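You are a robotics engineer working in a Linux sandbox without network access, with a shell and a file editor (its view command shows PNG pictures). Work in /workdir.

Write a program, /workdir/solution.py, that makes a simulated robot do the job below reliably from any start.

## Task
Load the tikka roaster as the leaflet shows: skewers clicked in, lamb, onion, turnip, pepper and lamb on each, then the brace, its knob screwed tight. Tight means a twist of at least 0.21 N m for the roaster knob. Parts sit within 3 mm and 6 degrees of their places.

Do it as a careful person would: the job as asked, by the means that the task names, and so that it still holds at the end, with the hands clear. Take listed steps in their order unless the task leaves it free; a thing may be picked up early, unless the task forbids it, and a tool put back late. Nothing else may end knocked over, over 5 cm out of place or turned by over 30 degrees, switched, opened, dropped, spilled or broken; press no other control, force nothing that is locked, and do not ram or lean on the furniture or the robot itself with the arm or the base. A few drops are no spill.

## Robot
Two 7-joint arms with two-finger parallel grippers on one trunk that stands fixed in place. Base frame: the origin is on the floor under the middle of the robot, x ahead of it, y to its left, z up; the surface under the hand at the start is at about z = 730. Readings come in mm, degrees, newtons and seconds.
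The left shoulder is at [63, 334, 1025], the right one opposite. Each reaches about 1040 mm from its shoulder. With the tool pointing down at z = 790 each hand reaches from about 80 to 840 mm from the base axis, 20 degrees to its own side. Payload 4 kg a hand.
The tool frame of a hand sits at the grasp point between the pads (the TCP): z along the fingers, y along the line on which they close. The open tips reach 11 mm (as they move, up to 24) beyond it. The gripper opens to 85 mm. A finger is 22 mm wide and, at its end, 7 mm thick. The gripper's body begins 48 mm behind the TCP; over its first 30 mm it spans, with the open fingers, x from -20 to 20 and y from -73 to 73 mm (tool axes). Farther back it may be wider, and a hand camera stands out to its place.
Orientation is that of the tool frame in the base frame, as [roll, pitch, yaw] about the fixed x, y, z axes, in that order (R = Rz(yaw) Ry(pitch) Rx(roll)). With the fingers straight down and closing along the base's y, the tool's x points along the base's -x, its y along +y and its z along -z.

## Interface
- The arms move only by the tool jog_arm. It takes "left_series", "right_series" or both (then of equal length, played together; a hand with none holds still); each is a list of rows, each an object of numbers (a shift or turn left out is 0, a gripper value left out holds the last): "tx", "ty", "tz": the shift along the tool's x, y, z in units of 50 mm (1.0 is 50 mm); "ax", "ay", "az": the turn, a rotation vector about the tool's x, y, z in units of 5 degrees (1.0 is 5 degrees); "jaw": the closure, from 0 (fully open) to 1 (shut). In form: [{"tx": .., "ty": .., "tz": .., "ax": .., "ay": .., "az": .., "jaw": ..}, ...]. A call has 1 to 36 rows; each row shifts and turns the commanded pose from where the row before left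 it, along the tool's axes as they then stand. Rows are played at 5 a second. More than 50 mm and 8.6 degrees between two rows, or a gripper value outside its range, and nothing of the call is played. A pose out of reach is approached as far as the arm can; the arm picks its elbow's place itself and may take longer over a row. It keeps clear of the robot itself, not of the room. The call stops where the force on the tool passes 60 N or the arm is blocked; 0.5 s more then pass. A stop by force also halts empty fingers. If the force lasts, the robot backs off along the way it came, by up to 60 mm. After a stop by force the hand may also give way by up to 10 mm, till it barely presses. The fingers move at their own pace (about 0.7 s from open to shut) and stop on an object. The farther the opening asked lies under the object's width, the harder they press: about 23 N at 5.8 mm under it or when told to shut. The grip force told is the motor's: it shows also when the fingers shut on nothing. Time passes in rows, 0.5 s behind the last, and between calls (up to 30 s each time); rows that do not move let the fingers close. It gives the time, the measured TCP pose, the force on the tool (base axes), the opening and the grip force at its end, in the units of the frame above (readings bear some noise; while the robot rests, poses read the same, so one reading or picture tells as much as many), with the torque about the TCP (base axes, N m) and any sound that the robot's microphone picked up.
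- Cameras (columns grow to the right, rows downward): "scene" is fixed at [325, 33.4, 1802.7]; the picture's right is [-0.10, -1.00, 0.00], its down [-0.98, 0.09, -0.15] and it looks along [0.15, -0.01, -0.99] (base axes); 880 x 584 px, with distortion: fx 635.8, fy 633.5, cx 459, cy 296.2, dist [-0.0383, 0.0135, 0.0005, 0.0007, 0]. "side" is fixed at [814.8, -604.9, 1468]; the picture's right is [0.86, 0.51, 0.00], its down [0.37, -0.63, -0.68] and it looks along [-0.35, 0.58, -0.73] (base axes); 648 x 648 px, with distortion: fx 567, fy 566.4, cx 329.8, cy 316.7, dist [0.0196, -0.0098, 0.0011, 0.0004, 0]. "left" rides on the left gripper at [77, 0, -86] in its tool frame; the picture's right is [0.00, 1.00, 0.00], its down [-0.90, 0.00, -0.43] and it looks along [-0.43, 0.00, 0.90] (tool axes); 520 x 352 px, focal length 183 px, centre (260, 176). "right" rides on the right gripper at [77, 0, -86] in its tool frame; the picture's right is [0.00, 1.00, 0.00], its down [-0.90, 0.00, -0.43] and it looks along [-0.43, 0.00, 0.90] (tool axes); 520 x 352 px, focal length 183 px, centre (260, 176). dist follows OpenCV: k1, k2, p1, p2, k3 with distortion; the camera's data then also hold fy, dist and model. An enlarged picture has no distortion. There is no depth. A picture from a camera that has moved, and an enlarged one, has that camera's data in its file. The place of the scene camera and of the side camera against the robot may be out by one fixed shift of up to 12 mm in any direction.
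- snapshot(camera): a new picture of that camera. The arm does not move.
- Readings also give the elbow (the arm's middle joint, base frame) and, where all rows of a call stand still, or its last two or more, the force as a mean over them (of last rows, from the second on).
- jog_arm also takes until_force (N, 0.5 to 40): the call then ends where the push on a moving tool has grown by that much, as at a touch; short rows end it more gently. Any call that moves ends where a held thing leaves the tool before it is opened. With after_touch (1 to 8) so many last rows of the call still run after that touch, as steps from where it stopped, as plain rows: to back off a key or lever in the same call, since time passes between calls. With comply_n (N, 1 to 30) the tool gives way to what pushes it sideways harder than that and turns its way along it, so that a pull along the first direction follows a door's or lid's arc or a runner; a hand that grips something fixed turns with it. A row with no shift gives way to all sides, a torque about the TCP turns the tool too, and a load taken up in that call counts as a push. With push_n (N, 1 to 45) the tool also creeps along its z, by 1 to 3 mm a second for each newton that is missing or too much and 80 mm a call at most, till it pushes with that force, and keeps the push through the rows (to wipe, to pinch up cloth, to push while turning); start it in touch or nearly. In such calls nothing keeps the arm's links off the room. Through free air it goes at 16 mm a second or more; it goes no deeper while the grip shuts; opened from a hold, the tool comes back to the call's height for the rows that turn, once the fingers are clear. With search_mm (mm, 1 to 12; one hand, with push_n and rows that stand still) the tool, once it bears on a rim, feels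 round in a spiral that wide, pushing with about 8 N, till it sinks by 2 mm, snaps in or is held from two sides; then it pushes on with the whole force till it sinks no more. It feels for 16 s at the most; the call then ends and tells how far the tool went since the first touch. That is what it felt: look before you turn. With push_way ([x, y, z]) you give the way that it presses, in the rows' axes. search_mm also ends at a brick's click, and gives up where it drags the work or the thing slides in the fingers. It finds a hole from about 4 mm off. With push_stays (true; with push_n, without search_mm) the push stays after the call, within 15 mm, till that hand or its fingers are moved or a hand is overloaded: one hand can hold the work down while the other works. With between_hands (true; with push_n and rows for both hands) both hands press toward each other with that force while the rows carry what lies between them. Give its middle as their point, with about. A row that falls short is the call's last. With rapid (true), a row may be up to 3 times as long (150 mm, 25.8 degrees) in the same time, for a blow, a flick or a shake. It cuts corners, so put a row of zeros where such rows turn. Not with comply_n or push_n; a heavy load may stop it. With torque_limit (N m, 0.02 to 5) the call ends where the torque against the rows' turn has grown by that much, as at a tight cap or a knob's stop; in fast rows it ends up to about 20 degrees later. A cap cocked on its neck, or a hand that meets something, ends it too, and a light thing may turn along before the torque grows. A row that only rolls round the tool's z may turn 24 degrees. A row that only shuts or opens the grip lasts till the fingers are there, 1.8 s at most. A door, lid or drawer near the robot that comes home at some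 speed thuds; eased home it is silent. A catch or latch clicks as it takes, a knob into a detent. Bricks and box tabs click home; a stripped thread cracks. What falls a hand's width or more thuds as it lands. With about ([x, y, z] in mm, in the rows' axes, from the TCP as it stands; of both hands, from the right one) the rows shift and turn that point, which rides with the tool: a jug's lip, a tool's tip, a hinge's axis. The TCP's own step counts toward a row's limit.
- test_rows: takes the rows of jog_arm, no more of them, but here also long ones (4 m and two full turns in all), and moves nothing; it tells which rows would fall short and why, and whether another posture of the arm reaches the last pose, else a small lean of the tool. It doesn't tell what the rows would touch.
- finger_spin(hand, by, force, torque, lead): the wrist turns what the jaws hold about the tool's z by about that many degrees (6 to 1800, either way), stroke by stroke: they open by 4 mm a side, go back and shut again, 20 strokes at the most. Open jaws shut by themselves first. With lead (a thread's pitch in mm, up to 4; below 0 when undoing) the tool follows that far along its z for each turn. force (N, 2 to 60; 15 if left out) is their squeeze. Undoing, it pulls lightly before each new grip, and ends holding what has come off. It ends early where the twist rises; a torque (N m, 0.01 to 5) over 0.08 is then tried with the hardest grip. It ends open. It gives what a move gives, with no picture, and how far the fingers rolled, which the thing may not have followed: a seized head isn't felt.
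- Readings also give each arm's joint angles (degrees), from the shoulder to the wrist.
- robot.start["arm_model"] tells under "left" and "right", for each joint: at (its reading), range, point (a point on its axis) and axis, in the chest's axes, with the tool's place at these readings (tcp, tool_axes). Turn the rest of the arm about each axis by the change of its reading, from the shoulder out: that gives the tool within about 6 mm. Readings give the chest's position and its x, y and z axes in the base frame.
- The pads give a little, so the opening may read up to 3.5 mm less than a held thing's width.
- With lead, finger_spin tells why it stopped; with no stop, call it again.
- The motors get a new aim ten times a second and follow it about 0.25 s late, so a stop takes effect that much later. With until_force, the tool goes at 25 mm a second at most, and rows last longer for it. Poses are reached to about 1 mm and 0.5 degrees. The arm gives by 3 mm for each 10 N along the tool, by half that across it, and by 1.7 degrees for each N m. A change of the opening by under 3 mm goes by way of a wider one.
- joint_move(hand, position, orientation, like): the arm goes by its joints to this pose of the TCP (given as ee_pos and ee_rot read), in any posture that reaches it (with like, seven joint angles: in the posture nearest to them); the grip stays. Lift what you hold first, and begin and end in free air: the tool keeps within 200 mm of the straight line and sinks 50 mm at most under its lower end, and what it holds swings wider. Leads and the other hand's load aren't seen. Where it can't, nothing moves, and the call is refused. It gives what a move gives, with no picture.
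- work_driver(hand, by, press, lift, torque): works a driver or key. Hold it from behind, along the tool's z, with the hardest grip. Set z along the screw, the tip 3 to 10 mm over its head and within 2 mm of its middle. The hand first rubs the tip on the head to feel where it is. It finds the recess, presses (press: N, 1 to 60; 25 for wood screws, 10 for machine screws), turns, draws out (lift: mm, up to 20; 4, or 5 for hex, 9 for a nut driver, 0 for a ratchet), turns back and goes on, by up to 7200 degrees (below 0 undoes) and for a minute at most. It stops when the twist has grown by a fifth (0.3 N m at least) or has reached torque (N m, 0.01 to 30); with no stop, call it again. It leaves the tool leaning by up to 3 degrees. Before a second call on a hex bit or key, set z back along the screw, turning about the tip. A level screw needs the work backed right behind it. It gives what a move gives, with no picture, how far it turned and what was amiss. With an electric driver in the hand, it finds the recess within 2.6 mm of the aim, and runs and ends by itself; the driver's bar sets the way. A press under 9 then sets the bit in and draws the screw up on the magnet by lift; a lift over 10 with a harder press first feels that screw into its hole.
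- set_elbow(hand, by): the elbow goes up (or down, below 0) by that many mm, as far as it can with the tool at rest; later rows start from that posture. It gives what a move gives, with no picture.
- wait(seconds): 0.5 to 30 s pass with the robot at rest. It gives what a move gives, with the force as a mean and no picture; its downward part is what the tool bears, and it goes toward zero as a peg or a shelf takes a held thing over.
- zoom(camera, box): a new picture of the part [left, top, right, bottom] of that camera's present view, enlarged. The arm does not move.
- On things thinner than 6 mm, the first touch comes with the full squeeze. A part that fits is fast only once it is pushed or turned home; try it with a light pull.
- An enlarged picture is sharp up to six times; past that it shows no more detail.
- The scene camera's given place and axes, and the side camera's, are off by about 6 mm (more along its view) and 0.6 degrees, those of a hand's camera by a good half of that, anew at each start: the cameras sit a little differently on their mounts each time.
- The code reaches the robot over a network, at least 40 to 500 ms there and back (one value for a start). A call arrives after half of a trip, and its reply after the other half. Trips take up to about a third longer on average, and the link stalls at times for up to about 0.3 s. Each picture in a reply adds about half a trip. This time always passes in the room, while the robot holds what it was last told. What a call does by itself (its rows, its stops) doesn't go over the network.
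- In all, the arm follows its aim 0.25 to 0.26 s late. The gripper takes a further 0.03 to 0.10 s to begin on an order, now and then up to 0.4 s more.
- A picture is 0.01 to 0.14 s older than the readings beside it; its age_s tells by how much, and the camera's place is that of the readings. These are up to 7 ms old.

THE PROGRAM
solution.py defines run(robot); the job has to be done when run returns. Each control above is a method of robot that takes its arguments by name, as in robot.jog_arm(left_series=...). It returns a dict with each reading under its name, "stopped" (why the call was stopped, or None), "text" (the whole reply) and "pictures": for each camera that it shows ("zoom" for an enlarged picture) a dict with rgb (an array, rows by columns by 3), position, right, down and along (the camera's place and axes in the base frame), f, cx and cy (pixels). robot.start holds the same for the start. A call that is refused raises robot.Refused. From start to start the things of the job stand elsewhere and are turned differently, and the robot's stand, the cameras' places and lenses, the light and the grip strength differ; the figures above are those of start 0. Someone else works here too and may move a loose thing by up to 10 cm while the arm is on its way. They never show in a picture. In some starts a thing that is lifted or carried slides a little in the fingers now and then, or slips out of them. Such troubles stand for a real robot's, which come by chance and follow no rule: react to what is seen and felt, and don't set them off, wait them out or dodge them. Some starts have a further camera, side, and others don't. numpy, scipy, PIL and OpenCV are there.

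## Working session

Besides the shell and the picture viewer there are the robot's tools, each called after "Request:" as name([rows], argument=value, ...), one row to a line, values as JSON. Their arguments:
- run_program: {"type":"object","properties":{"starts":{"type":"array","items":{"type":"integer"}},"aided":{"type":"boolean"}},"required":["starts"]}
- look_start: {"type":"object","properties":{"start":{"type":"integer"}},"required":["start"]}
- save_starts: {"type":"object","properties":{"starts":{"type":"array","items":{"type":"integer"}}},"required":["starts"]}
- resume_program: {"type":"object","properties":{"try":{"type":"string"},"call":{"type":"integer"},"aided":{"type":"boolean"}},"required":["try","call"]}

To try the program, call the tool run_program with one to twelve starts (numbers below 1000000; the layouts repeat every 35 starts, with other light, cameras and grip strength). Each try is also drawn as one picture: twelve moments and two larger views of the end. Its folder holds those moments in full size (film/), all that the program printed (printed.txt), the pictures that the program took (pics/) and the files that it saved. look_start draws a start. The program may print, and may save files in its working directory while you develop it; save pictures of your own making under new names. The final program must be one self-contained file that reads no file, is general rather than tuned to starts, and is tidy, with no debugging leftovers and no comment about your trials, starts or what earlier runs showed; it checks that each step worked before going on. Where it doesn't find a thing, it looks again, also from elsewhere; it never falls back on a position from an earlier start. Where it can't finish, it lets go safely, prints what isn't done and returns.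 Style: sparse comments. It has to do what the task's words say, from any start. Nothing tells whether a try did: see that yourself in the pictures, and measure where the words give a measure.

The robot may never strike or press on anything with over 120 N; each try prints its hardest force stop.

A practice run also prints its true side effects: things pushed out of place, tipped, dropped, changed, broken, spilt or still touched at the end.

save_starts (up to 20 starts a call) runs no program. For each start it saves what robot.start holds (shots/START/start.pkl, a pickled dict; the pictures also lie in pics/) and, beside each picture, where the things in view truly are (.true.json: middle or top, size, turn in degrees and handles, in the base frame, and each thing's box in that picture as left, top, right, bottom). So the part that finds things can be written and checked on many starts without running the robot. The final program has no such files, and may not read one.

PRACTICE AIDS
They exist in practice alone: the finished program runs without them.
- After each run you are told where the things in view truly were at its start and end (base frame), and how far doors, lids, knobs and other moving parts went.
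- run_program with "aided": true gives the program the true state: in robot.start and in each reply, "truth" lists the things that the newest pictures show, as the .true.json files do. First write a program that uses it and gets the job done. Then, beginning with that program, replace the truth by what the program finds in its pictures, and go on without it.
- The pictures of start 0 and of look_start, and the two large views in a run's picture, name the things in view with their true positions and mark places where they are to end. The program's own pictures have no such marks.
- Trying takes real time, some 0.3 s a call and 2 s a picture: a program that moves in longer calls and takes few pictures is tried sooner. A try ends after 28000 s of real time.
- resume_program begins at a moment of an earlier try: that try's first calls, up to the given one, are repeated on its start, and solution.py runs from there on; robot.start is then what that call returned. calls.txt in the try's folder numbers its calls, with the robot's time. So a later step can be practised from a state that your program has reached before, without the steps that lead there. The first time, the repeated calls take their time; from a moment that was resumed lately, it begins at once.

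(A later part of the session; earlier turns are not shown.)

```bash
cd /workdir; wc -l src/*.py; cat build.sh; cat src/x_dev.py; cat src/a_core.py src/b_shot.py
```

```text
  106 src/a_core.py
  242 src/b_shot.py
   94 src/c_things.py
  305 src/d_parts.py
  184 src/e_scene.py
  141 src/f_arm.py
  196 src/g_plan.py
  385 src/h_job.py
  108 src/x_dev.py
 1761 total
#!/bin/bash
# build.sh [dev [extra python]]
cd /workdir; cat src/[a-w]_*.py > solution.py
if [ "$1" = dev ]; then cat src/x_dev.py >> solution.py; echo "$2" >> solution.py; fi
python -m py_compile solution.py && wc -l solution.py

import pickle, time, traceback, copy, sys, warnings
np.set_printoptions(suppress=True,precision=1,linewidth=200)
warnings.simplefilter('ignore')
EV=[]; SH=[]; LOGF=open('log.txt','w'); ST={'t':0,'n':0,'truth':None,'pics':0}
def L(*a): print('%6.1f %4d'%(ST['t'],ST['n']),*a,file=LOGF,flush=True)
_print=print
def print(*a,**k):
    if 'file' not in k: L('>>>',*a)
    _print(*a,**k)
def wrap(cls,name):
    def deco(f):
        orig=getattr(cls,name); setattr(cls,name,lambda *a,**k:f(orig,*a,**k))
    return deco
def ptxt(T): return '%s h%.0f t%.0f'%(T[:3,3],bearing(T[:3,0]),np.degrees(np.arctan2(T[2,0],-T[2,2])))
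def tru(part):
    T=[t for t in ST['truth'] or [] if part.kind in t['name']]
    if not T: return ''
    t=min(T,key=lambda t:norm(t['centre']-part.at)); return 'err %s tilt %s'%(part.at-t['centre'],t['tilt'])
CALLS=[]
@wrap(Arm,'call')
def _(f,s,c,**k):
    try: r=f(s,c,**k)
    except s.robot.Refused as e: L('REFUSED',c,e,{a:np.round(b) for a,b in k.items() if a in('position','like')},s.joints); raise
    ST['t']=r.get('t',ST['t']); ST['n']+=1; ST['truth']=r.get('truth') if r.get('pictures') else ST['truth']
    CALLS.append((ST['n'],s.name,c,{a:b for a,b in k.items() if 'series' not in a},{a:b for a,b in r.items() if a.startswith(s.name) or a in('t','stopped')}))
    h=[l for l in r['text'].splitlines() if l.startswith('heard') or 'reach' in l or 'fingers rolled' in l]
    if h or r.get('stopped'): L('  ',c,*h,'|',str(r.get('stopped')).replace('the force on the tool changed by as much as was asked','touch').split('; the commanded')[0],s.tool[:3,3],'F',s.reading('force'))
    return r
@wrap(Arm,'look')
def _(f,s,*a,**k):
    o=f(s,*a,**k); o.i=len(SH); SH.append(dict(n=ST['n'],hand=s.name,tool=o.tool,opening=s.opening,mount=s.camera.mount,cal=s.camera.calibrated,cam=s.camera,f=o.f,c=o.centre,truth=ST['truth'],hid=[])); return o
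@wrap(Shot,'hide')
def _(f,s,b):
    if hasattr(s,'i'): SH[s.i]['hid']+=list(b)
    return f(s,b)
@wrap(Arm,'swing')
def _(f,s,T,q):
    t=ST['t']; q0=s.joints; f(s,T,q); L('  swing',s.name[0],ptxt(T),'dq %.0f off %.0f dt %.1f'%(abs(q-q0).max(),abs(q-s.joints).max(),ST['t']-t))
@wrap(Arm,'grasp')
def _(f,s,p):
    try: f(s,p)
    finally: L('  grasp',p.kind,'w %.1f F %.1f'%(s.opening,s.squeeze),'force',s.reading('force'))
_fo=fit_outline; Q=[]
def fit_outline(*a):
    x,q=_fo(*a); Q.append(round(float(q),2)); return x,q
def ev(name,obj,before,shots,res,**k): EV.append(dict(name=name,kind=type(obj).__name__,before=before,after=obj.pose,shots=[s.i for s in shots],res=res,**k))
for K in (Skewer,Brace,Knob,Piece):
    @wrap(K,'locate')
    def _(f,s,shots):
        b=s.pose; Q.clear(); r=f(s,shots); ev('locate',s,b,shots,r); L('  locate',s.kind,r,s.at,'d',s.at-b[:3,3],'lean %.0f'%lean(s.pose),Q,tru(s),'pic',SH[shots[-1].i]['n']); return r
    @wrap(K,'follow')
    def _(f,s,shot):
        b=s.pose; Q.clear(); r=f(s,shot); ev('follow',s,b,[shot],r); L('  follow',s.kind,r,'d',(s.at-b[:3,3])@shot.tool[:3,:3],'turn',turn_between(b,s.pose),Q,tru(s),'pic',SH[shot.i]['n']); return r
@wrap(Piece,'measure')
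def _(f,s,shots):
    r=f(s,shots); Q.append('m%.2f l%.0f'%(r,lean(s.pose))); return r
@wrap(Roaster,'fit')
def _(f,s,shots,*a,**k):
    b=s.pose; r=f(s,shots,*a,**k); ev('roaster',s,b,shots,r,stacks=[x and [p.kind for p in x] for x in s.stacks],braced=s.braced)
    L('  roaster q %.2f'%r,s.at[:2],'d',(s.at-b[:3,3])[:2],'%.1f'%turn_between(b,s.pose)[2],'pic',SH[shots[-1].i]['n']); return r
@wrap(Roaster,'calibrate')
def _(f,s,cam,shots):
    Q.clear(); r=f(s,cam,shots); e=inverse(MOUNT)@cam.mount; ev('cal',s,s.pose,shots,r); L('calibrate',r,Q,s.at,'%.1f'%bearing(s.pose[:3,0]),e[:3,3],turn_between(MOUNT,cam.mount)); return r
@wrap(Roaster,'shows')
def _(f,s,shot,part,slot):
    Q.clear(); r=f(s,shot,part,slot); ev('shows',s,s.pose,[shot],r,part=part.kind,slot=slot,stacks=[x and [p.kind for p in x] for x in s.stacks],braced=s.braced); L('  shows',part.kind,slot,r,Q); return r
@wrap(Planner,'picking')
def _(f,s,part,goal,*a):
    t=time.time(); p=f(s,part,goal,*a); L('  picking',part.kind,'cost %.2f'%p.cost,*((p.arm.name[0],ptxt(p.path[2]),'open %.0f'%p.opening,'held',p.held[:3,3],'RELAY'*int(p.relay)) if p.cost<1e9 else ()),'%.1fs'%(time.time()-t))
    if p.cost>4: EV.append(dict(name='hard',scene=copy.deepcopy(s.scene),part=s.scene.parts.index(part),readings={a:b for a,b in s.arms[0].readings.items() if a not in('pictures','truth')}))
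    return p
@wrap(Planner,'route')
def _(f,s,arm,path):
    r=f(s,arm,path); q=arm.joints; c=[]
    for T,p in r: c.append(round(float(s.route_cost(arm,q,p[None])[0]),1)); q=p
    if len(r)>1 or max(c)>1: L('  route',c)
    return r
@wrap(Job,'enter')
def _(f,s,arm,part,goal,seated,h):
    e0=(arm.tool-seated)[:2,3]; r=f(s,arm,part,goal,seated,h); L('  enter',part.kind,r,arm.name[0],ptxt(seated),'slot',s.entering[2],'want %.0f got %.1f'%(h,arm.tool[2,3]-seated[2,3]),'side',e0,(arm.tool-seated)[:2,3],'F',arm.reading('force'),'sq %.0f'%arm.squeeze); return r
@wrap(Job,'choose')
def _(f,s,kind):
    p=f(s,kind); L('CHOOSE',p.kind,p.at,'doubt %.2f lean %.0f'%(p.doubt,lean(p.pose)),'left',len(s.roaster.lacking())); return p
@wrap(Job,'take')
def _(f,s,arm,part,plan):
    ST['grip']=plan.path[2]; return f(s,arm,part,plan)
@wrap(Arm,'grasp')
def _(f,s,p): L('  at grip off',(s.tool-ST['grip'])[:3,3]); return f(s,p)
@wrap(Job,'take_stock')
def _(f,s,*a):
    f(s,*a); L('stock',*['%s%s%.1f'%(p.kind[:3],p.at[:2].round().astype(int),p.doubt) for p in s.scene.parts])
@wrap(Job,'put_down')
def _(f,s,arm): L('PUTDOWN',arm.load.kind); return f(s,arm)
@wrap(Job,'photograph')
def _(f,s): L('SURVEY'); return f(s)
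_run=run
def run(robot):
    t=time.time()
    try: _run(robot)
    except Exception: L('CRASH',traceback.format_exc()); _print(traceback.format_exc()[-600:])
    L('END real %.0f'%(time.time()-t))
    for x in SH: x['white']=x.pop('cam').white
    for e in EV:
        if 'scene' in e:
            sc=e['scene']; d=dict(vars(sc)); d['parts']=[(type(p).__name__,dict(vars(p))) for p in sc.parts]; d['roaster']=dict(vars(sc.roaster),stacks=[x and [type(p).__name__ for p in x] for x in sc.roaster.stacks]); e['scene']=d
    pickle.dump((SH,EV,CALLS),open('dev.pkl','wb'))
    _print('\n'*3000)
import cv2
import numpy as np
from scipy.optimize import least_squares
from scipy.spatial import cKDTree
from scipy.spatial.transform import Rotation

UP = np.array([0.0, 0.0, 1.0])
norm, inverse = np.linalg.norm, np.linalg.inv


class Setback(Exception):
    """A step went wrong and may be tried again."""


def unit(v):
    return v / (norm(v, axis=-1, keepdims=True) + 1e-12)


def spin(axis, degrees):
    """Rotation matrices about a coordinate axis (0, 1 or 2)."""
    a = np.radians(degrees)
    i, j = (axis + 1) % 3, (axis + 2) % 3
    R = np.zeros(np.shape(a) + (3, 3))
    R[..., axis, axis] = 1
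    R[..., i, i] = R[..., j, j] = np.cos(a)
    R[..., j, i] = np.sin(a)
    R[..., i, j] = -np.sin(a)
    return R


def rotation(vector):
    return Rotation.from_rotvec(vector, degrees=True).as_matrix()


def frame(p=(0, 0, 0), R=np.eye(3)):
    T = np.zeros(np.broadcast_shapes(np.shape(p)[:-1], np.shape(R)[:-2]) + (4, 4))
    T[..., :3, :3], T[..., :3, 3], T[..., 3, 3] = R, p, 1
    return T


def shifted(T, shift):
    return frame(T[..., :3, 3] + shift, T[..., :3, :3])


def apply(T, P):
    return P @ np.swapaxes(T[..., :3, :3], -1, -2) + T[..., None, :3, 3]


def down(heading, tilt):
    """Tool pointing down, camera toward heading, then tilted so that it points that way."""
    return spin(2, heading) @ spin(0, 180) @ spin(1, tilt)


def bearing(v):
    return np.degrees(np.arctan2(v[..., 1], v[..., 0]))


def lean(T):
    return np.degrees(np.arccos(np.clip(T[..., 2, 2], -1, 1)))


def zyz(R):
    return bearing(R[..., 2]), lean(R), 180 - bearing(R[..., 2, :])


def over(value, limit):
    return np.maximum(value - limit, 0)


class Kinematics:
    UPPER, FORE, HAND = 420.8, 314.4, 309.5
    SWIVELS = np.arange(-60, 61, 10.0)

    def __init__(self, side, chest):
        self.side = side
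        self.shoulder = np.array(chest) + [60, 330 * side, 0]
        self.signs = np.array([-side, 1, side, 1, side, 1, side])

    def forward(self, q):
        a = np.moveaxis(q * self.signs, -1, 0)
        upper = spin(2, a[0]) @ spin(1, a[1]) @ spin(2, a[2])
        fore = upper @ spin(1, a[3])
        R = fore @ spin(2, a[4]) @ spin(1, a[5]) @ spin(2, a[6] + 180)
        elbow = self.shoulder + self.UPPER * upper[..., 2]
        wrist = elbow + self.FORE * fore[..., 2]
        return elbow, wrist, frame(wrist + self.HAND * R[..., 2], R)

    def postures(self, T):
        """Joint angles for each elbow swivel and both wrist folds: (..., postures, 7)."""
        w = T[..., None, :3, 3] - self.HAND * T[..., None, :3, 2] - self.shoulder
        d, a, b = norm(w, axis=-1), self.UPPER, self.FORE
        bend = np.degrees(np.arccos(np.clip((d * d - a * a - b * b) / (2 * a * b), -1, 1)))
        lift = np.degrees(np.arccos(np.clip((d * d + a * a - b * b) / (2 * a * d), -1, 1)))
        aim = spin(2, bearing(w)) @ spin(1, np.degrees(np.arccos(w[..., 2] / d)))
        upper = aim @ spin(2, self.SWIVELS) @ spin(1, -lift)
        wrist = np.swapaxes(upper @ spin(1, bend), -1, -2) @ T[..., None, :3, :3] @ spin(2, 180)
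        q = np.stack(np.broadcast_arrays(*zyz(upper), bend, *zyz(wrist)), -1)
        folded = q * [1, 1, 1, 1, 1, -1, 1] + [0, 0, 0, 0, 180, 0, 180]
        return (np.concatenate([q, folded], -2) * self.signs + 180) % 360 - 180

    def strain(self, q):
        """About 0 for an easy posture, over 1 near a joint limit or a singularity."""
        a = np.abs(np.moveaxis(q, -1, 0))
        terms = [over(a[4], 135) / 28, over(a[6], 140) / 24, over(55, a[3]) / 30, over(a[3], 128) / 8,
                 over(20, a[3]) / 4, over(32, a[5]) / 18, over(a[5], 95) / 15, over(22, a[1]) / 14, a[2] / 200]
        return sum(t * t for t in terms)


MOUNT = frame([76.8, 0, -86.5], spin(2, 90) @ spin(0, -25.5))
FOCAL, PICTURE = 183.2, np.array([520, 352])


def fingertip(opening):
    """How far the fingertips reach beyond the TCP."""
    return np.interp(opening, [0, 18, 35, 56, 70, 85], [23.5, 23.5, 23, 19.5, 16, 11])


def hand_boxes(opening):
    """The hand as boxes in the tool frame: (box, low or high corner, xyz)."""
    y, tip = opening / 2, fingertip(opening)
    finger = [[(-11, y, tip - 14), (11, y + 8, tip)], [(-11, y, tip - 38), (11, y + 14, tip - 14)],
              [(-14, y - 6, tip - 52), (14, y + 30, tip - 38)], [(-20, y - 14, tip - 68), (20, y + 38, tip - 52)],
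              [(-20, 0, -95), (20, 73, min(-48, tip - 68))]]
    body = [[(-38, -45, -400), (38, 45, -85)], [(-56, -20, -120), (-20, 20, -78)], [(62, -16, -122), (100, 16, -78)],
            [(20, -10, -135), (70, 10, -104)], [(0, -50, -166), (78, 50, -136)]]
    return np.sort(np.concatenate([finger, np.array(finger) * [1, -1, 1], body]), axis=1)


def box_corners(boxes):
    return np.where(CORNERS > 0, boxes[:, 1:], boxes[:, :1])


def grid(centre, reach, step):
    """Level points round a centre: (x, y, xyz)."""
    x, y = (np.arange(-r, r + step / 2, step) for r in np.broadcast_to(reach, 2))
    return centre + np.stack(np.broadcast_arrays(x[:, None], y, 0), -1)


def sample(image, uv):
    at = np.nan_to_num(uv, nan=-9).reshape(-1, 2).astype(np.float32) - 0.5
    n = len(at)
    at = np.resize(at, (n // 1024 + 1, 1024, 2))
    values = cv2.remap(image, at, None, cv2.INTER_LINEAR, borderValue=(np.nan,) * 4)
    return values.reshape((-1,) + image.shape[2:])[:n].reshape(uv.shape[:-1] + image.shape[2:])


class Shot:
    """A hand camera's picture as white-balanced log colours; what the hand hides is NaN."""

    def __init__(self, picture, camera, tool, opening):
        self.camera, self.tool, self.rgb = camera, tool, picture["rgb"]
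        self.f, self.centre = picture["f"], np.array([picture["cx"], picture["cy"]])
        self.log = cv2.GaussianBlur(np.log(self.rgb.astype(np.float32) + 10), (0, 0), 0.8) - camera.white
        margin = 0.8 if camera.calibrated else 6
        fingers = box_corners(hand_boxes(opening)[:10] + [[-margin], [margin]])
        self.hide(apply(tool, np.maximum(fingers, [-99, -99, -75])))

    def hide(self, bodies):
        """Blanks out convex bodies, each given by its corners."""
        hidden = np.zeros(self.log.shape[:2], np.uint8)
        for body in bodies:
            corners = self.project(body)
            corners = corners[np.isfinite(corners[:, 0])]
            if len(corners):
                cv2.fillConvexPoly(hidden, cv2.convexHull(corners.astype(np.int32)), 1)
        self.log[hidden > 0] = np.nan

    @property
    def pose(self):
        return self.tool @ self.camera.mount

    @property
    def eye(self):
        return self.pose[:3, 3]

    def project(self, P):
        pose = self.pose
        q = (P - pose[:3, 3]) @ pose[:3, :3]
        return q[..., :2] / np.where(q[..., 2:] > 1, q[..., 2:], np.nan) * self.f + self.centre

    def rays(self, uv):
        xy = (uv - self.centre) / self.f
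        return unit(np.concatenate([xy, np.ones_like(xy[..., :1])], -1)) @ self.pose[:3, :3].T

    def on_level(self, uv, z):
        ray = self.rays(uv)
        return self.eye + ray * (z - self.eye[2]) / ray[..., 2:]

    def scale(self, P):
        """Pixels to the millimetre at P."""
        return self.f / ((P - self.eye) @ self.pose[:3, 2])

    def colours(self, P):
        return sample(self.log, self.project(P))

    def across(self, P, tangents):
        """Where outline points appear, and the picture's direction across the outline there."""
        uv = self.project(P)
        along = unit(self.project(P + 0.1 * tangents) - uv)
        return uv, np.stack([-along[..., 1], along[..., 0]], -1)

    def step(self, uv, normal, polarity, width=0.8):
        """Edge strength: the rise in brightness (polarity 1 or -1) or any change of colour (0)."""
        change = sample(self.log, uv + width * normal) - sample(self.log, uv - width * normal)
        return np.where(polarity == 0, norm(change, axis=-1) / 1.7, polarity * change.mean(-1))


class Camera:
    def __init__(self):
        self.mount, self.calibrated, self.white = MOUNT, False, np.zeros(3, np.float32)

    def balance(self, shots, bare_points):
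        """Takes the usual colour at these points for white."""
        self.white = np.nanmedian([shot.colours(bare_points) for shot in shots[::3]], (0, 1, 2)).astype(np.float32)
        for shot in shots:
            shot.log -= self.white


def outline(points, tangents, polarity=0):
    """Rows of point, tangent and edge polarity."""
    points, tangents = np.broadcast_arrays(points, tangents)
    return np.concatenate([points, tangents, np.full(points.shape[:-1] + (1,), polarity)], -1).reshape(-1, 7)


def circle(centre, radius, count, polarity=0, R=np.eye(3)):
    turns = R @ spin(2, np.arange(count) * 360 / count)
    return outline(centre + radius * turns[..., 0], turns[..., 1], polarity)


def line(a, b, count, polarity=0):
    a, b = np.array(a, float), np.array(b, float)
    return outline(a + np.linspace(0, 1, count)[:, None] * (b - a), unit(b - a), polarity)


def polygon(corners, spacing):
    sides = zip(corners, np.roll(corners, -1, 0))
    return np.vstack([line(a, b, int(norm(b - a) / spacing) + 2)[1:-1] for a, b in sides])


def placed(T, model):
    return np.c_[apply(T, model[:, :3]), model[:, 3:6] @ T[:3, :3].T, model[:, 6]]


def flanks(a, b, radii, count, eye):
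    """The two edges that a rod or a cone from a to b shows to the eye."""
    side = unit(np.cross(b - a, a - eye))
    return np.vstack([line(a + k * radii[0] * side, b + k * radii[-1] * side, count) for k in (1, -1)])


def silhouette(model, thickness, eye):
    """A plate's outline as the eye sees it: the lower edge where its side faces the eye."""
    facing = np.cross(eye - model[:, :3], model[:, 3:6])[:, 2] > 0
    return model - np.outer(facing, [0, 0, thickness, 0, 0, 0, 0])


def edge_score(shots, model, poses, slack=1.0):
    """How well an outline, set at each of the poses, lies on edges of the pictures."""
    total = count = 0
    for shot in shots:
        P, tangents = apply(poses, model[:, :3]), model[:, 3:6] @ np.swapaxes(poses[..., :3, :3], -1, -2)
        uv, normal = shot.across(P, tangents)
        strength = shot.step(uv, normal, model[:, 6], np.maximum(slack * shot.scale(P), 0.8)[..., None])
        total = total + np.nansum(np.tanh(strength / 0.15), -1)
        count = count + np.isfinite(strength).sum(-1)
    return total / np.maximum(count, 0.5 * len(model))


def find_edges(shot, model, reach):
    """For each outline point the strongest edge within reach (mm) across it; NaN where there is none."""
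    uv, normal = shot.across(model[:, :3], model[:, 3:6])
    scale = shot.scale(model[:, :3])[:, None]
    offsets = np.linspace(-1, 1, 25) * np.maximum(reach * scale, 1.5)
    strength = shot.step(uv[:, None] + offsets[..., None] * normal[:, None], normal[:, None], model[:, 6:])
    seen = np.isfinite(strength).all(1)
    strength, i = np.nan_to_num(strength), np.arange(len(uv))
    peak = strength.argmax(1)
    j = np.clip(peak, 1, 23)
    before, top, after = strength[i, j - 1], strength[i, j], strength[i, j + 1]
    offset = offsets[i, j] + (offsets[:, 1] - offsets[:, 0]) * (before - after) / (2 * (before - 2 * top + after) - 1e-6)
    offset[~seen | (peak != j) | (top < 0.03)] = np.nan
    return uv + offset[:, None] * normal, normal / scale, seen


def fit_outline(shots, model, x, spread, reaches):
    """Moves the parameters x of model(x, shot) onto the pictures' edges; spread is how far each may be off.
    Returns them with the share of the visible outline that lies on an edge."""
    start = x = np.array(x, float)
    spread = np.array(spread, float)
    for reach in reaches:
        edges = [find_edges(shot, model(x, shot), reach) for shot in shots]

        def misses(x):
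            found = []
            for shot, (uv, normal, _) in zip(shots, edges):
                points = model(x, shot)[:, :3]
                found.append(((shot.project(points) - uv) * normal).sum(1))
            return np.concatenate(found)

        miss = misses(x)
        slopes = np.stack([(misses(x + step) - miss) / 1e-3 for step in np.diag(spread) * 1e-3], 1)
        usable = np.isfinite(slopes).all(1)
        miss, slopes, change = miss[usable], slopes[usable], np.zeros(len(x))
        for width in reach * np.array([1, 0.7, 0.5, 0.35, 0.25, 0.25]):
            weights = 1 / (1 + ((miss + slopes @ change) / width) ** 2) ** 2 / (0.3 + width) ** 2
            change = -np.linalg.solve(slopes.T * weights @ slopes + np.eye(len(x)),
                                      slopes.T * weights @ miss + (x - start) / spread)
        x = x + change * spread
    seen = sum(e[2].sum() for e in edges)
    return x, np.sum(np.abs(misses(x)) < reaches[-1] / 2) / max(seen, 0.25 * len(usable))


def flat_edges(shot, points):
    """The edges seen at a grid of level points, as doubled directions of length 0 to 1."""
    view = np.stack([cv2.GaussianBlur(c, (3, 3), 0.6) for c in np.moveaxis(shot.colours(points), -1, 0)], -1)
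    gx, gy = np.gradient(view, axis=(0, 1))
    edges = ((gx + 1j * gy) ** 2).sum(-1)
    return edges / (np.abs(edges) + 1e-3)


def spread_over(values, kernel):
    return cv2.filter2D(np.nan_to_num(values).astype(np.float32), -1, kernel.astype(np.float32),
                        borderType=cv2.BORDER_CONSTANT)


def disc(outer, inner=0.0):
    r = norm(grid(np.zeros(3), int(outer) + 1, 1), axis=-1)
    kernel = (r <= outer) & (r >= inner)
    return kernel / kernel.sum()


def match_flat(shots, model, points, turns, bonus=0):
    """Searches a grid of level points for a flat outline; returns its best pose and the score, 0 to 1."""
    step = points[1, 0, 0] - points[0, 0, 0]
    edges = np.array([flat_edges(shot, points) for shot in shots])
    edges = np.nansum(edges, 0) / np.maximum(np.isfinite(edges).sum(0), 1)
    best = (-np.inf, None)
    for turn in turns:
        m = placed(frame(R=spin(2, turn)), model)
        cells = np.round(m[:, :2] / step).astype(int)
        half = np.abs(cells).max(0)
        kernel = np.zeros(2 * half + 1, complex)
        np.add.at(kernel, tuple((cells + half).T), -(m[:, 3] + 1j * m[:, 4]) ** 2 / len(m))
        score = spread_over(edges.real, kernel.real) + spread_over(edges.imag, kernel.imag) + bonus
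        at = np.unravel_index(score.argmax(), score.shape)
        if score[at] > best[0]:
            best = (score[at], frame(points[at], spin(2, turn)))
    return best[1], best[0]
```

```bash
cd /workdir; cat src/c_things.py src/d_parts.py
```

```text
TABLE, BOARD = 730.0, 739.0
COUNTER, COUNTER_REACH = np.array([590.0, 110.0, TABLE]), (380, 520)
THIRDS = spin(2, np.array([0, 120, 240]))
ALL_ROUND = spin(2, np.arange(0, 360, 15))
SOCKETS = THIRDS @ np.array([56.0, 0, 0])
RIM, BOSS, COLLAR, SHOULDER, STUD, ROD = 22.0, 19.2, 32.6, 152.0, 170.0, 133.5
LEAFLET = np.array([[0, 210, 0], [0, -210, 0], [0, -210, 297], [0, 210, 297]]) @ spin(1, 30).T
STAND = np.array([[25, 78, 0], [-25, 78, 0], [-25, -78, 0], [25, -78, 0]], float)


def coloured(name, log):
    red, yellow, light = log[..., 0] - log[..., 1], log[..., 1] - log[..., 2], log.mean(-1)
    green = yellow - 1.2 * red
    return {"lamb": lambda: (red > 0.33) & (yellow > -0.15) & (np.abs(yellow - 0.8 * red + 0.38) > 0.085),
            "onion": lambda: (green < -0.1) & (yellow < np.minimum(0.16 - 0.45 * red, 0.04)) & (light > -1.1),
            "turnip": lambda: (green > 0.09) & (np.abs(red) < 0.115) & (light > -0.7),
            "pepper": lambda: red < -0.25,
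            "wood": lambda: (np.abs(red - 0.2) < 0.1) & (green > 0.05) & (yellow > 0.22),
            "board": lambda: coloured("wood", log) | (red > 0.4) & (np.abs(yellow - 0.8 * red + 0.38) < 0.085),
            "black": lambda: (light < -0.65) & (np.abs(red) < 0.2) & (np.abs(yellow) < 0.2),
            "bare": lambda: (np.abs(green) < 0.08) & (np.abs(red) < 0.12) & (light > -0.65)}[name]()


def views_of(shots, points, steepest=10.0):
    """The colours of the points in each picture, but for those seen at too flat an angle."""
    views = np.array([shot.colours(points) for shot in shots])
    for view, shot in zip(views, shots):
        ray = shot.eye - points
        view[norm(ray[..., :2], axis=-1) > steepest * ray[..., 2]] = np.nan
    return views


def colour_share(name, shots, points, steepest=10.0):
    """For each point, the share of the pictures that show this colour there; NaN where none shows it."""
    views = views_of(shots, points, steepest)
    seen = np.isfinite(views[..., 0]).sum(0)
    return coloured(name, views).sum(0) / np.where(seen, seen, np.nan)


def mean_over(share, kernel, least=0.4):
    return spread_over(share, kernel) / np.maximum(spread_over(np.isfinite(share), kernel), least)


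def peaks(score, points, floor, apart):
    """The best places of a score over a grid of points, best first."""
    found, score = [], score.copy()
    while score.max() > floor and len(found) < 20:
        at = np.unravel_index(score.argmax(), score.shape)
        found.append((points[at], score[at]))
        score[norm(points - points[at], axis=-1) < apart] = floor
    return found


def balls(points, radius):
    points = np.reshape(points, (-1, 3))
    return np.c_[points, np.full(len(points), radius)]


def column(foot, top, radius, spacing=5):
    return balls(np.linspace(foot, top, int(norm(top - foot) / spacing) + 2), radius)


def placed_balls(T, body):
    return np.c_[apply(T, body[:, :3]), body[:, 3]]


def nudged(pose, x, pivot=np.zeros(3)):
    return pose @ frame(pivot + x[:3], rotation(x[3:])) @ frame(-pivot)


def find_wall(shots):
    points = grid(COUNTER + [0, 470, 0], (350, 200), 2)
    return match_flat(shots, line([-300, 0, 0], [300, 0, 0], 150), points, np.arange(-4, 4.1, 0.25))


def find_leaflet(shots):
    points = grid(COUNTER + [220, -60, 6], (130, 400), 2)
    foot = match_flat(shots, line(*LEAFLET[:2], 100), points, np.arange(-6, 6.1, 0.5))[0]
    poses = foot @ frame(grid(np.zeros(3), (15, 200), 3).reshape(-1, 3))
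    scores = edge_score(shots, polygon(LEAFLET, 12), poses, 2.5)
    return poses[scores.argmax()], scores.max()


def find_stand(shots, centre, reach):
    points = grid(centre + 18 * UP, reach, 2)
    wood = spread_over(colour_share("wood", shots, points), disc(16))
    return match_flat(shots, polygon(STAND, 3), points, np.arange(0, 180, 3), np.minimum(wood, 0.25) - 0.25)


def seen_from(pose, shot):
    """Where the eye is in the frame of a pose."""
    return (shot.eye - pose[:3, 3]) @ pose[:3, :3]


class Part:
    """Something to be fitted. Its z points up once it is in place; tilts and openings map to costs."""

    turns, handle = ALL_ROUND, np.zeros(3)
    firm, clearance = True, 1.5

    def __init__(self, pose, doubt=0.0):
        self.pose, self.doubt = pose, doubt
        self.floors, self.bumps = [TABLE], np.zeros((0, 4))
        self.held, self.missed = None, []

    @property
    def at(self):
        return self.pose[:3, 3]

    @property
    def hulls(self):
        return box_corners(self.box[None])

    def fit(self, shots, spread, reaches):
        """Moves the pose onto the pictures' edges; returns the share of the outline that lies on them."""
        def model(x, shot):
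            pose = nudged(self.pose, x, self.handle)
            return placed(pose, self.outline(seen_from(pose, shot)))

        x, quality = fit_outline(shots, model, np.zeros(6), spread, reaches)
        self.pose = nudged(self.pose, x, self.handle)
        return quality

    def best_of(self, shots, poses, slack):
        scores = sum(edge_score([shot], self.outline(seen_from(self.pose, shot)), poses, slack) for shot in shots)
        self.pose = poses[scores.argmax()]


class Skewer(Part):
    kind, width, radius, handle = "skewer", 4.8, 90, 112 * UP
    tilts, openings = {12: 0.1, 20: 0, 30: 0.5, 65: 1.5}, {20: 0}
    box = np.array([[-10, -10, -26], [10, 10, ROD]])
    hulls = box_corners(np.array([[[-11, -11, -15], [11, 11, 1]], [[-3, -3, 0], [3, 3, ROD]]]))
    body = np.vstack([column(0 * UP, (ROD - 2.5) * UP, 2.5), balls(-7 * UP, 11)])

    @staticmethod
    def rod(foot, top, eye):
        return np.vstack([flanks(foot, top - 13 * UP, [2.5], 14, eye),
                          flanks(top - 11 * UP, top - 2 * UP, [2.3, 1.0], 3, eye)])

    def outline(self, eye):
        return np.vstack([circle(-1 * UP, 10, 36), self.rod(8 * UP, ROD * UP, eye)])

    @classmethod
    def search(cls, scene, shots, centre, reach):
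        stand, score = find_stand(shots, centre, reach)
        if score < 0.5:
            return []
        scene.stand = stand
        holes = stand @ frame(np.outer([-50, 0, 50], [0, 1, 0]) + 13.7 * UP)
        wood = [np.nan_to_num(colour_share("wood", shots, grid(hole[:3, 3], 5, 1)), nan=1).mean() for hole in holes]
        return [cls(hole) for hole, share in zip(holes, wood) if share < 0.5]

    def locate(self, shots):
        self.pose = frame(self.at)
        self.best_of(shots, shifted(self.pose, grid(np.zeros(3), 7, 1).reshape(-1, 3)), 1.5)
        self.best_of(shots, frame(self.at, rotation(grid(np.zeros(3), 5, 0.4).reshape(-1, 3))), 1.0)
        return self.fit(shots, [3, 3, 0.3, 1.5, 1.5, 0.01], [3, 2, 1.5, 1]) > 0.35

    def follow(self, shot):
        return self.fit([shot], [0.5, 0.4, 1.5, 0.5, 2.5, 0.01], [5, 3, 1.5, 1]) > 0.25


def brace_plan():
    end, hole = SOCKETS[0], [1, 1, 1, -1, -1, -1, 1]
    arm = np.vstack([line([45, 6, 0], [17, 6, 0], 10), line([17, -6, 0], [45, -6, 0], 10), circle(end, 4, 10) * hole,
                     np.delete(circle(end, 11, 24), range(10, 15), 0), circle(np.zeros(3), 16, 36)[3:10]])
    return np.vstack([circle(np.zeros(3), 4.5, 12) * hole] + [placed(frame(R=R @ spin(2, 180)), arm) for R in THIRDS])


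class Brace(Part):
    kind, width, radius, handle = "brace", 11.8, 75, np.array([-31.0, 0, -2])
    turns, tilts, openings = THIRDS, {0: 0.15, 12: 0, 24: 0.3}, {26: 0}
    plan, box = brace_plan(), np.array([[-67, -67, -4], [67, 67, 0]])
    hulls = apply(frame(R=THIRDS)[:, None], box_corners(np.array([[[-68, -12, -4], [14, 12, 0]]])))[:, 0]
    body = np.vstack([balls(circle(-11 * UP, 23, 16)[:, :3], 11), balls(-11 * UP, 11)]
                     + [column(-4 * UP, -1.1 * end - 4 * UP, 5) for end in SOCKETS])

    def outline(self, eye):
        return silhouette(self.plan, 4, eye)

    @classmethod
    def search(cls, scene, shots, centre, reach):
        found = [match_flat(shots, cls.plan, grid(centre + height * UP, reach, 2), np.arange(0, 120, 4))
                 for height in (22.4, 4)]
        pose, score = max(found, key=lambda match: match[1])
        return [cls(pose)] if score > 0.4 else []

    def locate(self, shots):
        turned = self.pose @ frame(R=spin(2, np.arange(-6, 7, 3)))
        self.best_of(shots, shifted(turned[:, None], grid(np.zeros(3), 6, 1.5).reshape(-1, 3)).reshape(-1, 4, 4), 1.5)
        quality = self.fit(shots, [4, 4, 2, 0.3, 0.3, 3], [3, 2, 1.5, 1])
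        self.floors = [self.at[2] - 4 - self.clearance]
        return quality > 0.35

    def follow(self, shot):
        return self.fit([shot], [2, 0.7, 1, 1, 3, 2], [4, 3, 2, 1.5, 1]) > 0.35


class Knob(Part):
    kind, width, radius, clearance = "knob", 31.4, 35, 3.0
    tilts, openings = {0: 0, 25: 0, 40: 0.2, 65: 1}, {50: 0}
    box, body = np.array([[-16, -16, -10], [16, 16, 10]]), balls(-4 * UP, 18)

    def outline(self, eye):
        return silhouette(circle(8 * UP, 15.6, 48), 15, eye)

    @classmethod
    def search(cls, scene, shots, centre, reach):
        points = grid(centre + 14 * UP, reach, 2)
        light = np.nanmean(views_of(shots, points, 1.3), (0, -1))
        light = np.where(np.isfinite(light), mean_over(light, disc(4), 0.1), np.nan)
        ring = [np.roll(light, at, (0, 1)) for at in circle(np.zeros(3), 14, 8)[:, :2].round().astype(int)]
        contrast = np.sort(np.nan_to_num(ring - light), 0)[2]
        score = np.minimum(contrast, 1) * spread_over(colour_share("black", shots, points, 1.3), disc(7))
        score[norm(points - scene.roaster.at, axis=-1) < 105] = 0
        return [cls(frame(at - 4 * UP), 1 - value) for at, value in peaks(score, points, 0.4, 40)[:3]]

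    def locate(self, shots):
        self.best_of(shots, shifted(self.pose, grid(np.zeros(3), 8, 1).reshape(-1, 3)), 2.0)
        self.fit(shots, [4, 4, 2, 0.01, 0.01, 0.01], [3, 2, 1.5])
        return np.nanmean(colour_share("black", shots, grid(self.at, 9, 1))) > 0.6

    def follow(self, shot):
        return self.fit([shot], [2, 0.7, 1, 0.1, 1, 0.01], [4, 3, 2]) > 0.3


class Piece(Part):
    """Food: a box with round corners and edges, pierced along z."""

    firm, radius = False, 45
    turns = np.array([spin(0, flip) @ spin(2, turn) for flip in (0, 180) for turn in range(0, 360, 90)])
    tilts = {-15: 1.2, 0: 0.3, 12: 0.1, 22: 0, 30: 0, 40: 0.2, 50: 0.5, 60: 0.8, 70: 1.1}

    def __init__(self, pose, doubt=0.0):
        super().__init__(pose, doubt)
        self.openings = {self.width + 16: 0, self.width + 8: 0.5}
        half = np.array([self.width + 2, self.width + 2, self.height]) / 2
        self.box = np.array([-half, half])
        self.body = balls(grid(np.zeros(3), half[0] - half[2], half[0] - half[2]), half[2])

    @classmethod
    def search(cls, scene, shots, centre, reach):
        points = grid(centre + 14 * UP, reach, 2)
        share = colour_share(cls.kind, shots, points, 1.3)
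        found = []
        for at, score in peaks(mean_over(share, disc(8)) - mean_over(share, disc(17, 13)), points, 0.3, 30):
            piece = cls(frame(at))
            miss = piece.measure([shot for shot in shots if np.isfinite(views_of([shot], at[None], 1.3)).all()])
            piece.pose[:3, 3], piece.doubt = at, 1 - score + miss / 4
            if piece.doubt < 1.4:
                piece.settle(shots)
                found.append(piece)
        return found

    def own(self, view, away):
        return coloured(self.kind, view)

    def signs(self, shot):
        """The planes from the eye that graze the piece, as normals, and the ray to its hole if one shows."""
        scale, uv = shot.scale(self.at), shot.project(self.at)
        cells = grid(np.zeros(3), 40, 0.5)[..., :2]
        view = sample(shot.log, uv + cells * scale)
        away = norm(cells, axis=-1)
        mask = (spread_over(self.own(view, away) & (away < 34), disc(5)) > 0.45).astype(np.uint8)
        labels = cv2.connectedComponents(mask)[1]
        votes = np.bincount(labels[(away < 15) & (mask > 0)], minlength=2)
        if votes.max() < 400:
            return np.zeros((0, 3)), None
        hull = cv2.convexHull(np.argwhere(np.isin(labels, np.flatnonzero(votes > 150)))[:, ::-1].astype(np.int32))
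        corners = hull[:, 0, ::-1]
        outward = spin(2, np.arange(0, 360, 12))[:, :2, 0]
        extreme = corners[(corners @ outward.T).argmax(0)]
        at = uv + (cells[tuple(extreme.T)] + 0.25 * outward) * scale
        clear = np.isfinite(sample(shot.log, at + 2.5 * scale * outward)[:, 0])
        normals = unit(np.cross(shot.rays(at + outward[:, ::-1] * [-1, 1]), shot.rays(at)))

        inside = cv2.fillConvexPoly(np.zeros(mask.shape, np.uint8), hull, 1)
        light = np.where(inside, view[..., 1 if self.kind == "pepper" else 0], np.nan)
        dark = mean_over(light, disc(15, 10), 0.1) - spread_over(light, disc(6))
        dark[spread_over(inside, disc(13)) < 0.93] = 0
        peak = np.unravel_index(dark.argmax(), dark.shape)
        return normals[clear], shot.rays(uv + cells[peak] * scale) if dark[peak] > 0.25 else None

    def extent(self, directions):
        """How far the piece reaches in these directions of its own frame."""
        half_width, half_height, corners = self.shape
        across = half_width * norm(directions[..., :2], corners, axis=-1)
        return (across ** 1.25 + np.abs(half_height * directions[..., 2]) ** 1.25) ** 0.8

    def measure(self, shots):
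        """Fits the pose to the outlines and the hole; returns how far the outlines miss it, in mm."""
        signs = [(shot.eye, *self.signs(shot)) for shot in shots]
        signs = [sign for sign in signs if len(sign[1]) >= 12]
        if not signs:
            return np.inf
        normals = np.vstack([planes for _, planes, _ in signs])
        offsets = np.concatenate([planes @ eye for eye, planes, _ in signs])

        def misses(R, centre):
            found = [centre @ normals.T + self.extent(normals @ R) - offsets]
            for eye, _, hole in signs:
                facing = (R[..., 2] * unit(eye - centre)).sum(-1, keepdims=True)
                if hole is None:
                    found += [6 * over(np.abs(facing), 0.5)] * 2
                else:
                    mouth = np.sign(facing) * np.clip((np.sqrt(over(1, facing ** 2)) - 0.08) / 0.22, 0, 1)
                    found += [np.cross(hole, centre + mouth * (self.height / 2 - 2) * R[..., 2] - eye)] * 2
            return np.concatenate(found, -1)

        turns = np.concatenate([spin(2, heading) @ spin(1, tilt) @ spin(2, np.arange(0, 90, 10) - heading)
                                for tilt in range(0, 91, 15) for heading in range(0, 360, 15)])
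        weak, usual = np.diag([0.01, 0.01, 0.3]), np.r_[self.at[:2], TABLE + 14]
        centres = (offsets - self.extent(normals @ turns)) @ normals + usual @ weak
        centres = centres @ inverse(normals.T @ normals + weak)
        best = np.log1p(misses(turns, centres) ** 2).sum(-1).argmin()
        fit = least_squares(lambda x: np.r_[misses(rotation(x[3:]) @ turns[best], x[:3]), (x[:3] - usual) / [40, 40, 14]],
                            np.r_[centres[best], 0, 0, 0], loss="cauchy", f_scale=0.8, x_scale=[1, 1, 1, 4, 4, 4])
        R = rotation(fit.x[3:]) @ turns[best]
        self.pose = frame(fit.x[:3], R if R[2, 2] > 0 else R @ spin(0, 180))
        return np.percentile(np.abs(fit.fun[:len(normals)]), 75)

    def settle(self, shots):
        """Sets the piece square on what it lies on, unless it leans on something."""
        foot = np.r_[self.at[:2], BOARD - 4]
        ring = np.vstack([circle(foot, radius, 48)[:, :3] for radius in (29, 34)])
        other = max(1 - np.nanmean(colour_share(self.kind, shots, ring)), 0.1)
        bare, board = (np.nanmean(colour_share(name, shots, ring)) / other for name in ("bare", "board"))
        even = max(bare, board) > 0.95
        nearest = np.abs(self.pose[2, :3]).argmax()
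        upward = self.pose[:3, nearest] * np.sign(self.pose[2, nearest])
        askew = np.degrees(np.arccos(min(upward[2], 1)))
        self.floors = [TABLE, BOARD]
        if askew < 12 or even:
            level = self.at[2] - (self.height if nearest == 2 else self.width + 1) / 2
            floor = BOARD if (board > bare if even else level > BOARD - 4 and board > 0.15) else TABLE
            if even or abs(level - floor) < 4.5:
                R = rotation(askew * unit(np.cross(upward, UP))) @ self.pose[:3, :3]
                self.pose = frame(self.at + (floor - level) * UP, R)
                self.floors = sorted({floor, BOARD})

    def locate(self, shots):
        if len(self.signs(shots[-1])[0]) < 12 or self.measure(shots) > 1.5:
            return False
        self.settle(shots)
        self.bumps = surroundings(shots, self)
        return True

    def follow(self, shot):
        normals, _ = self.signs(shot)
        if len(normals) < 4:
            return False
        misses = normals @ (shot.eye - self.at) - self.extent(normals @ self.pose[:3, :3])
        spread = self.pose[:3, :3] * [2, 0.7, 2]
        fit = least_squares(lambda x: np.r_[normals @ spread @ x - misses, 0.7 * x], np.zeros(3), loss="soft_l1")
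        self.pose = shifted(self.pose, spread @ fit.x)
        return True


class Lamb(Piece):
    kind, width, height, shape = "lamb", 33.0, 26.0, (16.8, 13.4, 1.49)

    def own(self, view, away):
        """Its sheen can have the red board's colour, which counts only where no board is near."""
        if coloured("board", view)[away > 28].mean() > 0.02:
            return coloured("lamb", view)
        return view[..., 0] - view[..., 1] > 0.32


class Onion(Piece):
    kind, width, height, shape = "onion", 34.0, 16.0, (17.4, 8.3, 1.27)


class Turnip(Piece):
    kind, width, height, shape = "turnip", 30.3, 21.0, (15.6, 10.8, 1.22)


class Pepper(Piece):
    kind, width, height, shape = "pepper", 35.0, 15.0, (17.7, 7.8, 1.33)


FOODS = [Lamb, Onion, Turnip, Pepper]
LAYERS = [*FOODS, Lamb]


def surroundings(shots, piece):
    """Balls for the boards and for whatever else stands round a piece, from their colours."""
    points = grid(np.r_[piece.at[:2], BOARD - 3], 90, 2)
    bare, board = (colour_share(name, shots, points) for name in ("bare", "board"))
    food = spread_over(sum(colour_share(kind.kind, shots, points) for kind in FOODS) > 0.6, disc(5)) > 0.6
    free = (spread_over(food, disc(4)) > 0.02) | np.isnan(bare)
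    core = (spread_over((board > 0) | free, disc(7)) > 0.93) & (spread_over(board > 0, disc(7)) > 0.3)
    flat = spread_over(core, disc(8)) > 0.01
    other = spread_over((bare == 0) & ~flat & ~free, disc(1.5)) > 0.85
    near = (norm(points - piece.at, axis=-1) < 75) & (np.indices(flat.shape) % 2 == 0).all(0)
    return np.vstack([balls(points[near & flat & (board > 0.6)], 3)]
                     + [balls(points[near & other] + height * UP, 3) for height in (3, 15, 27)])
```

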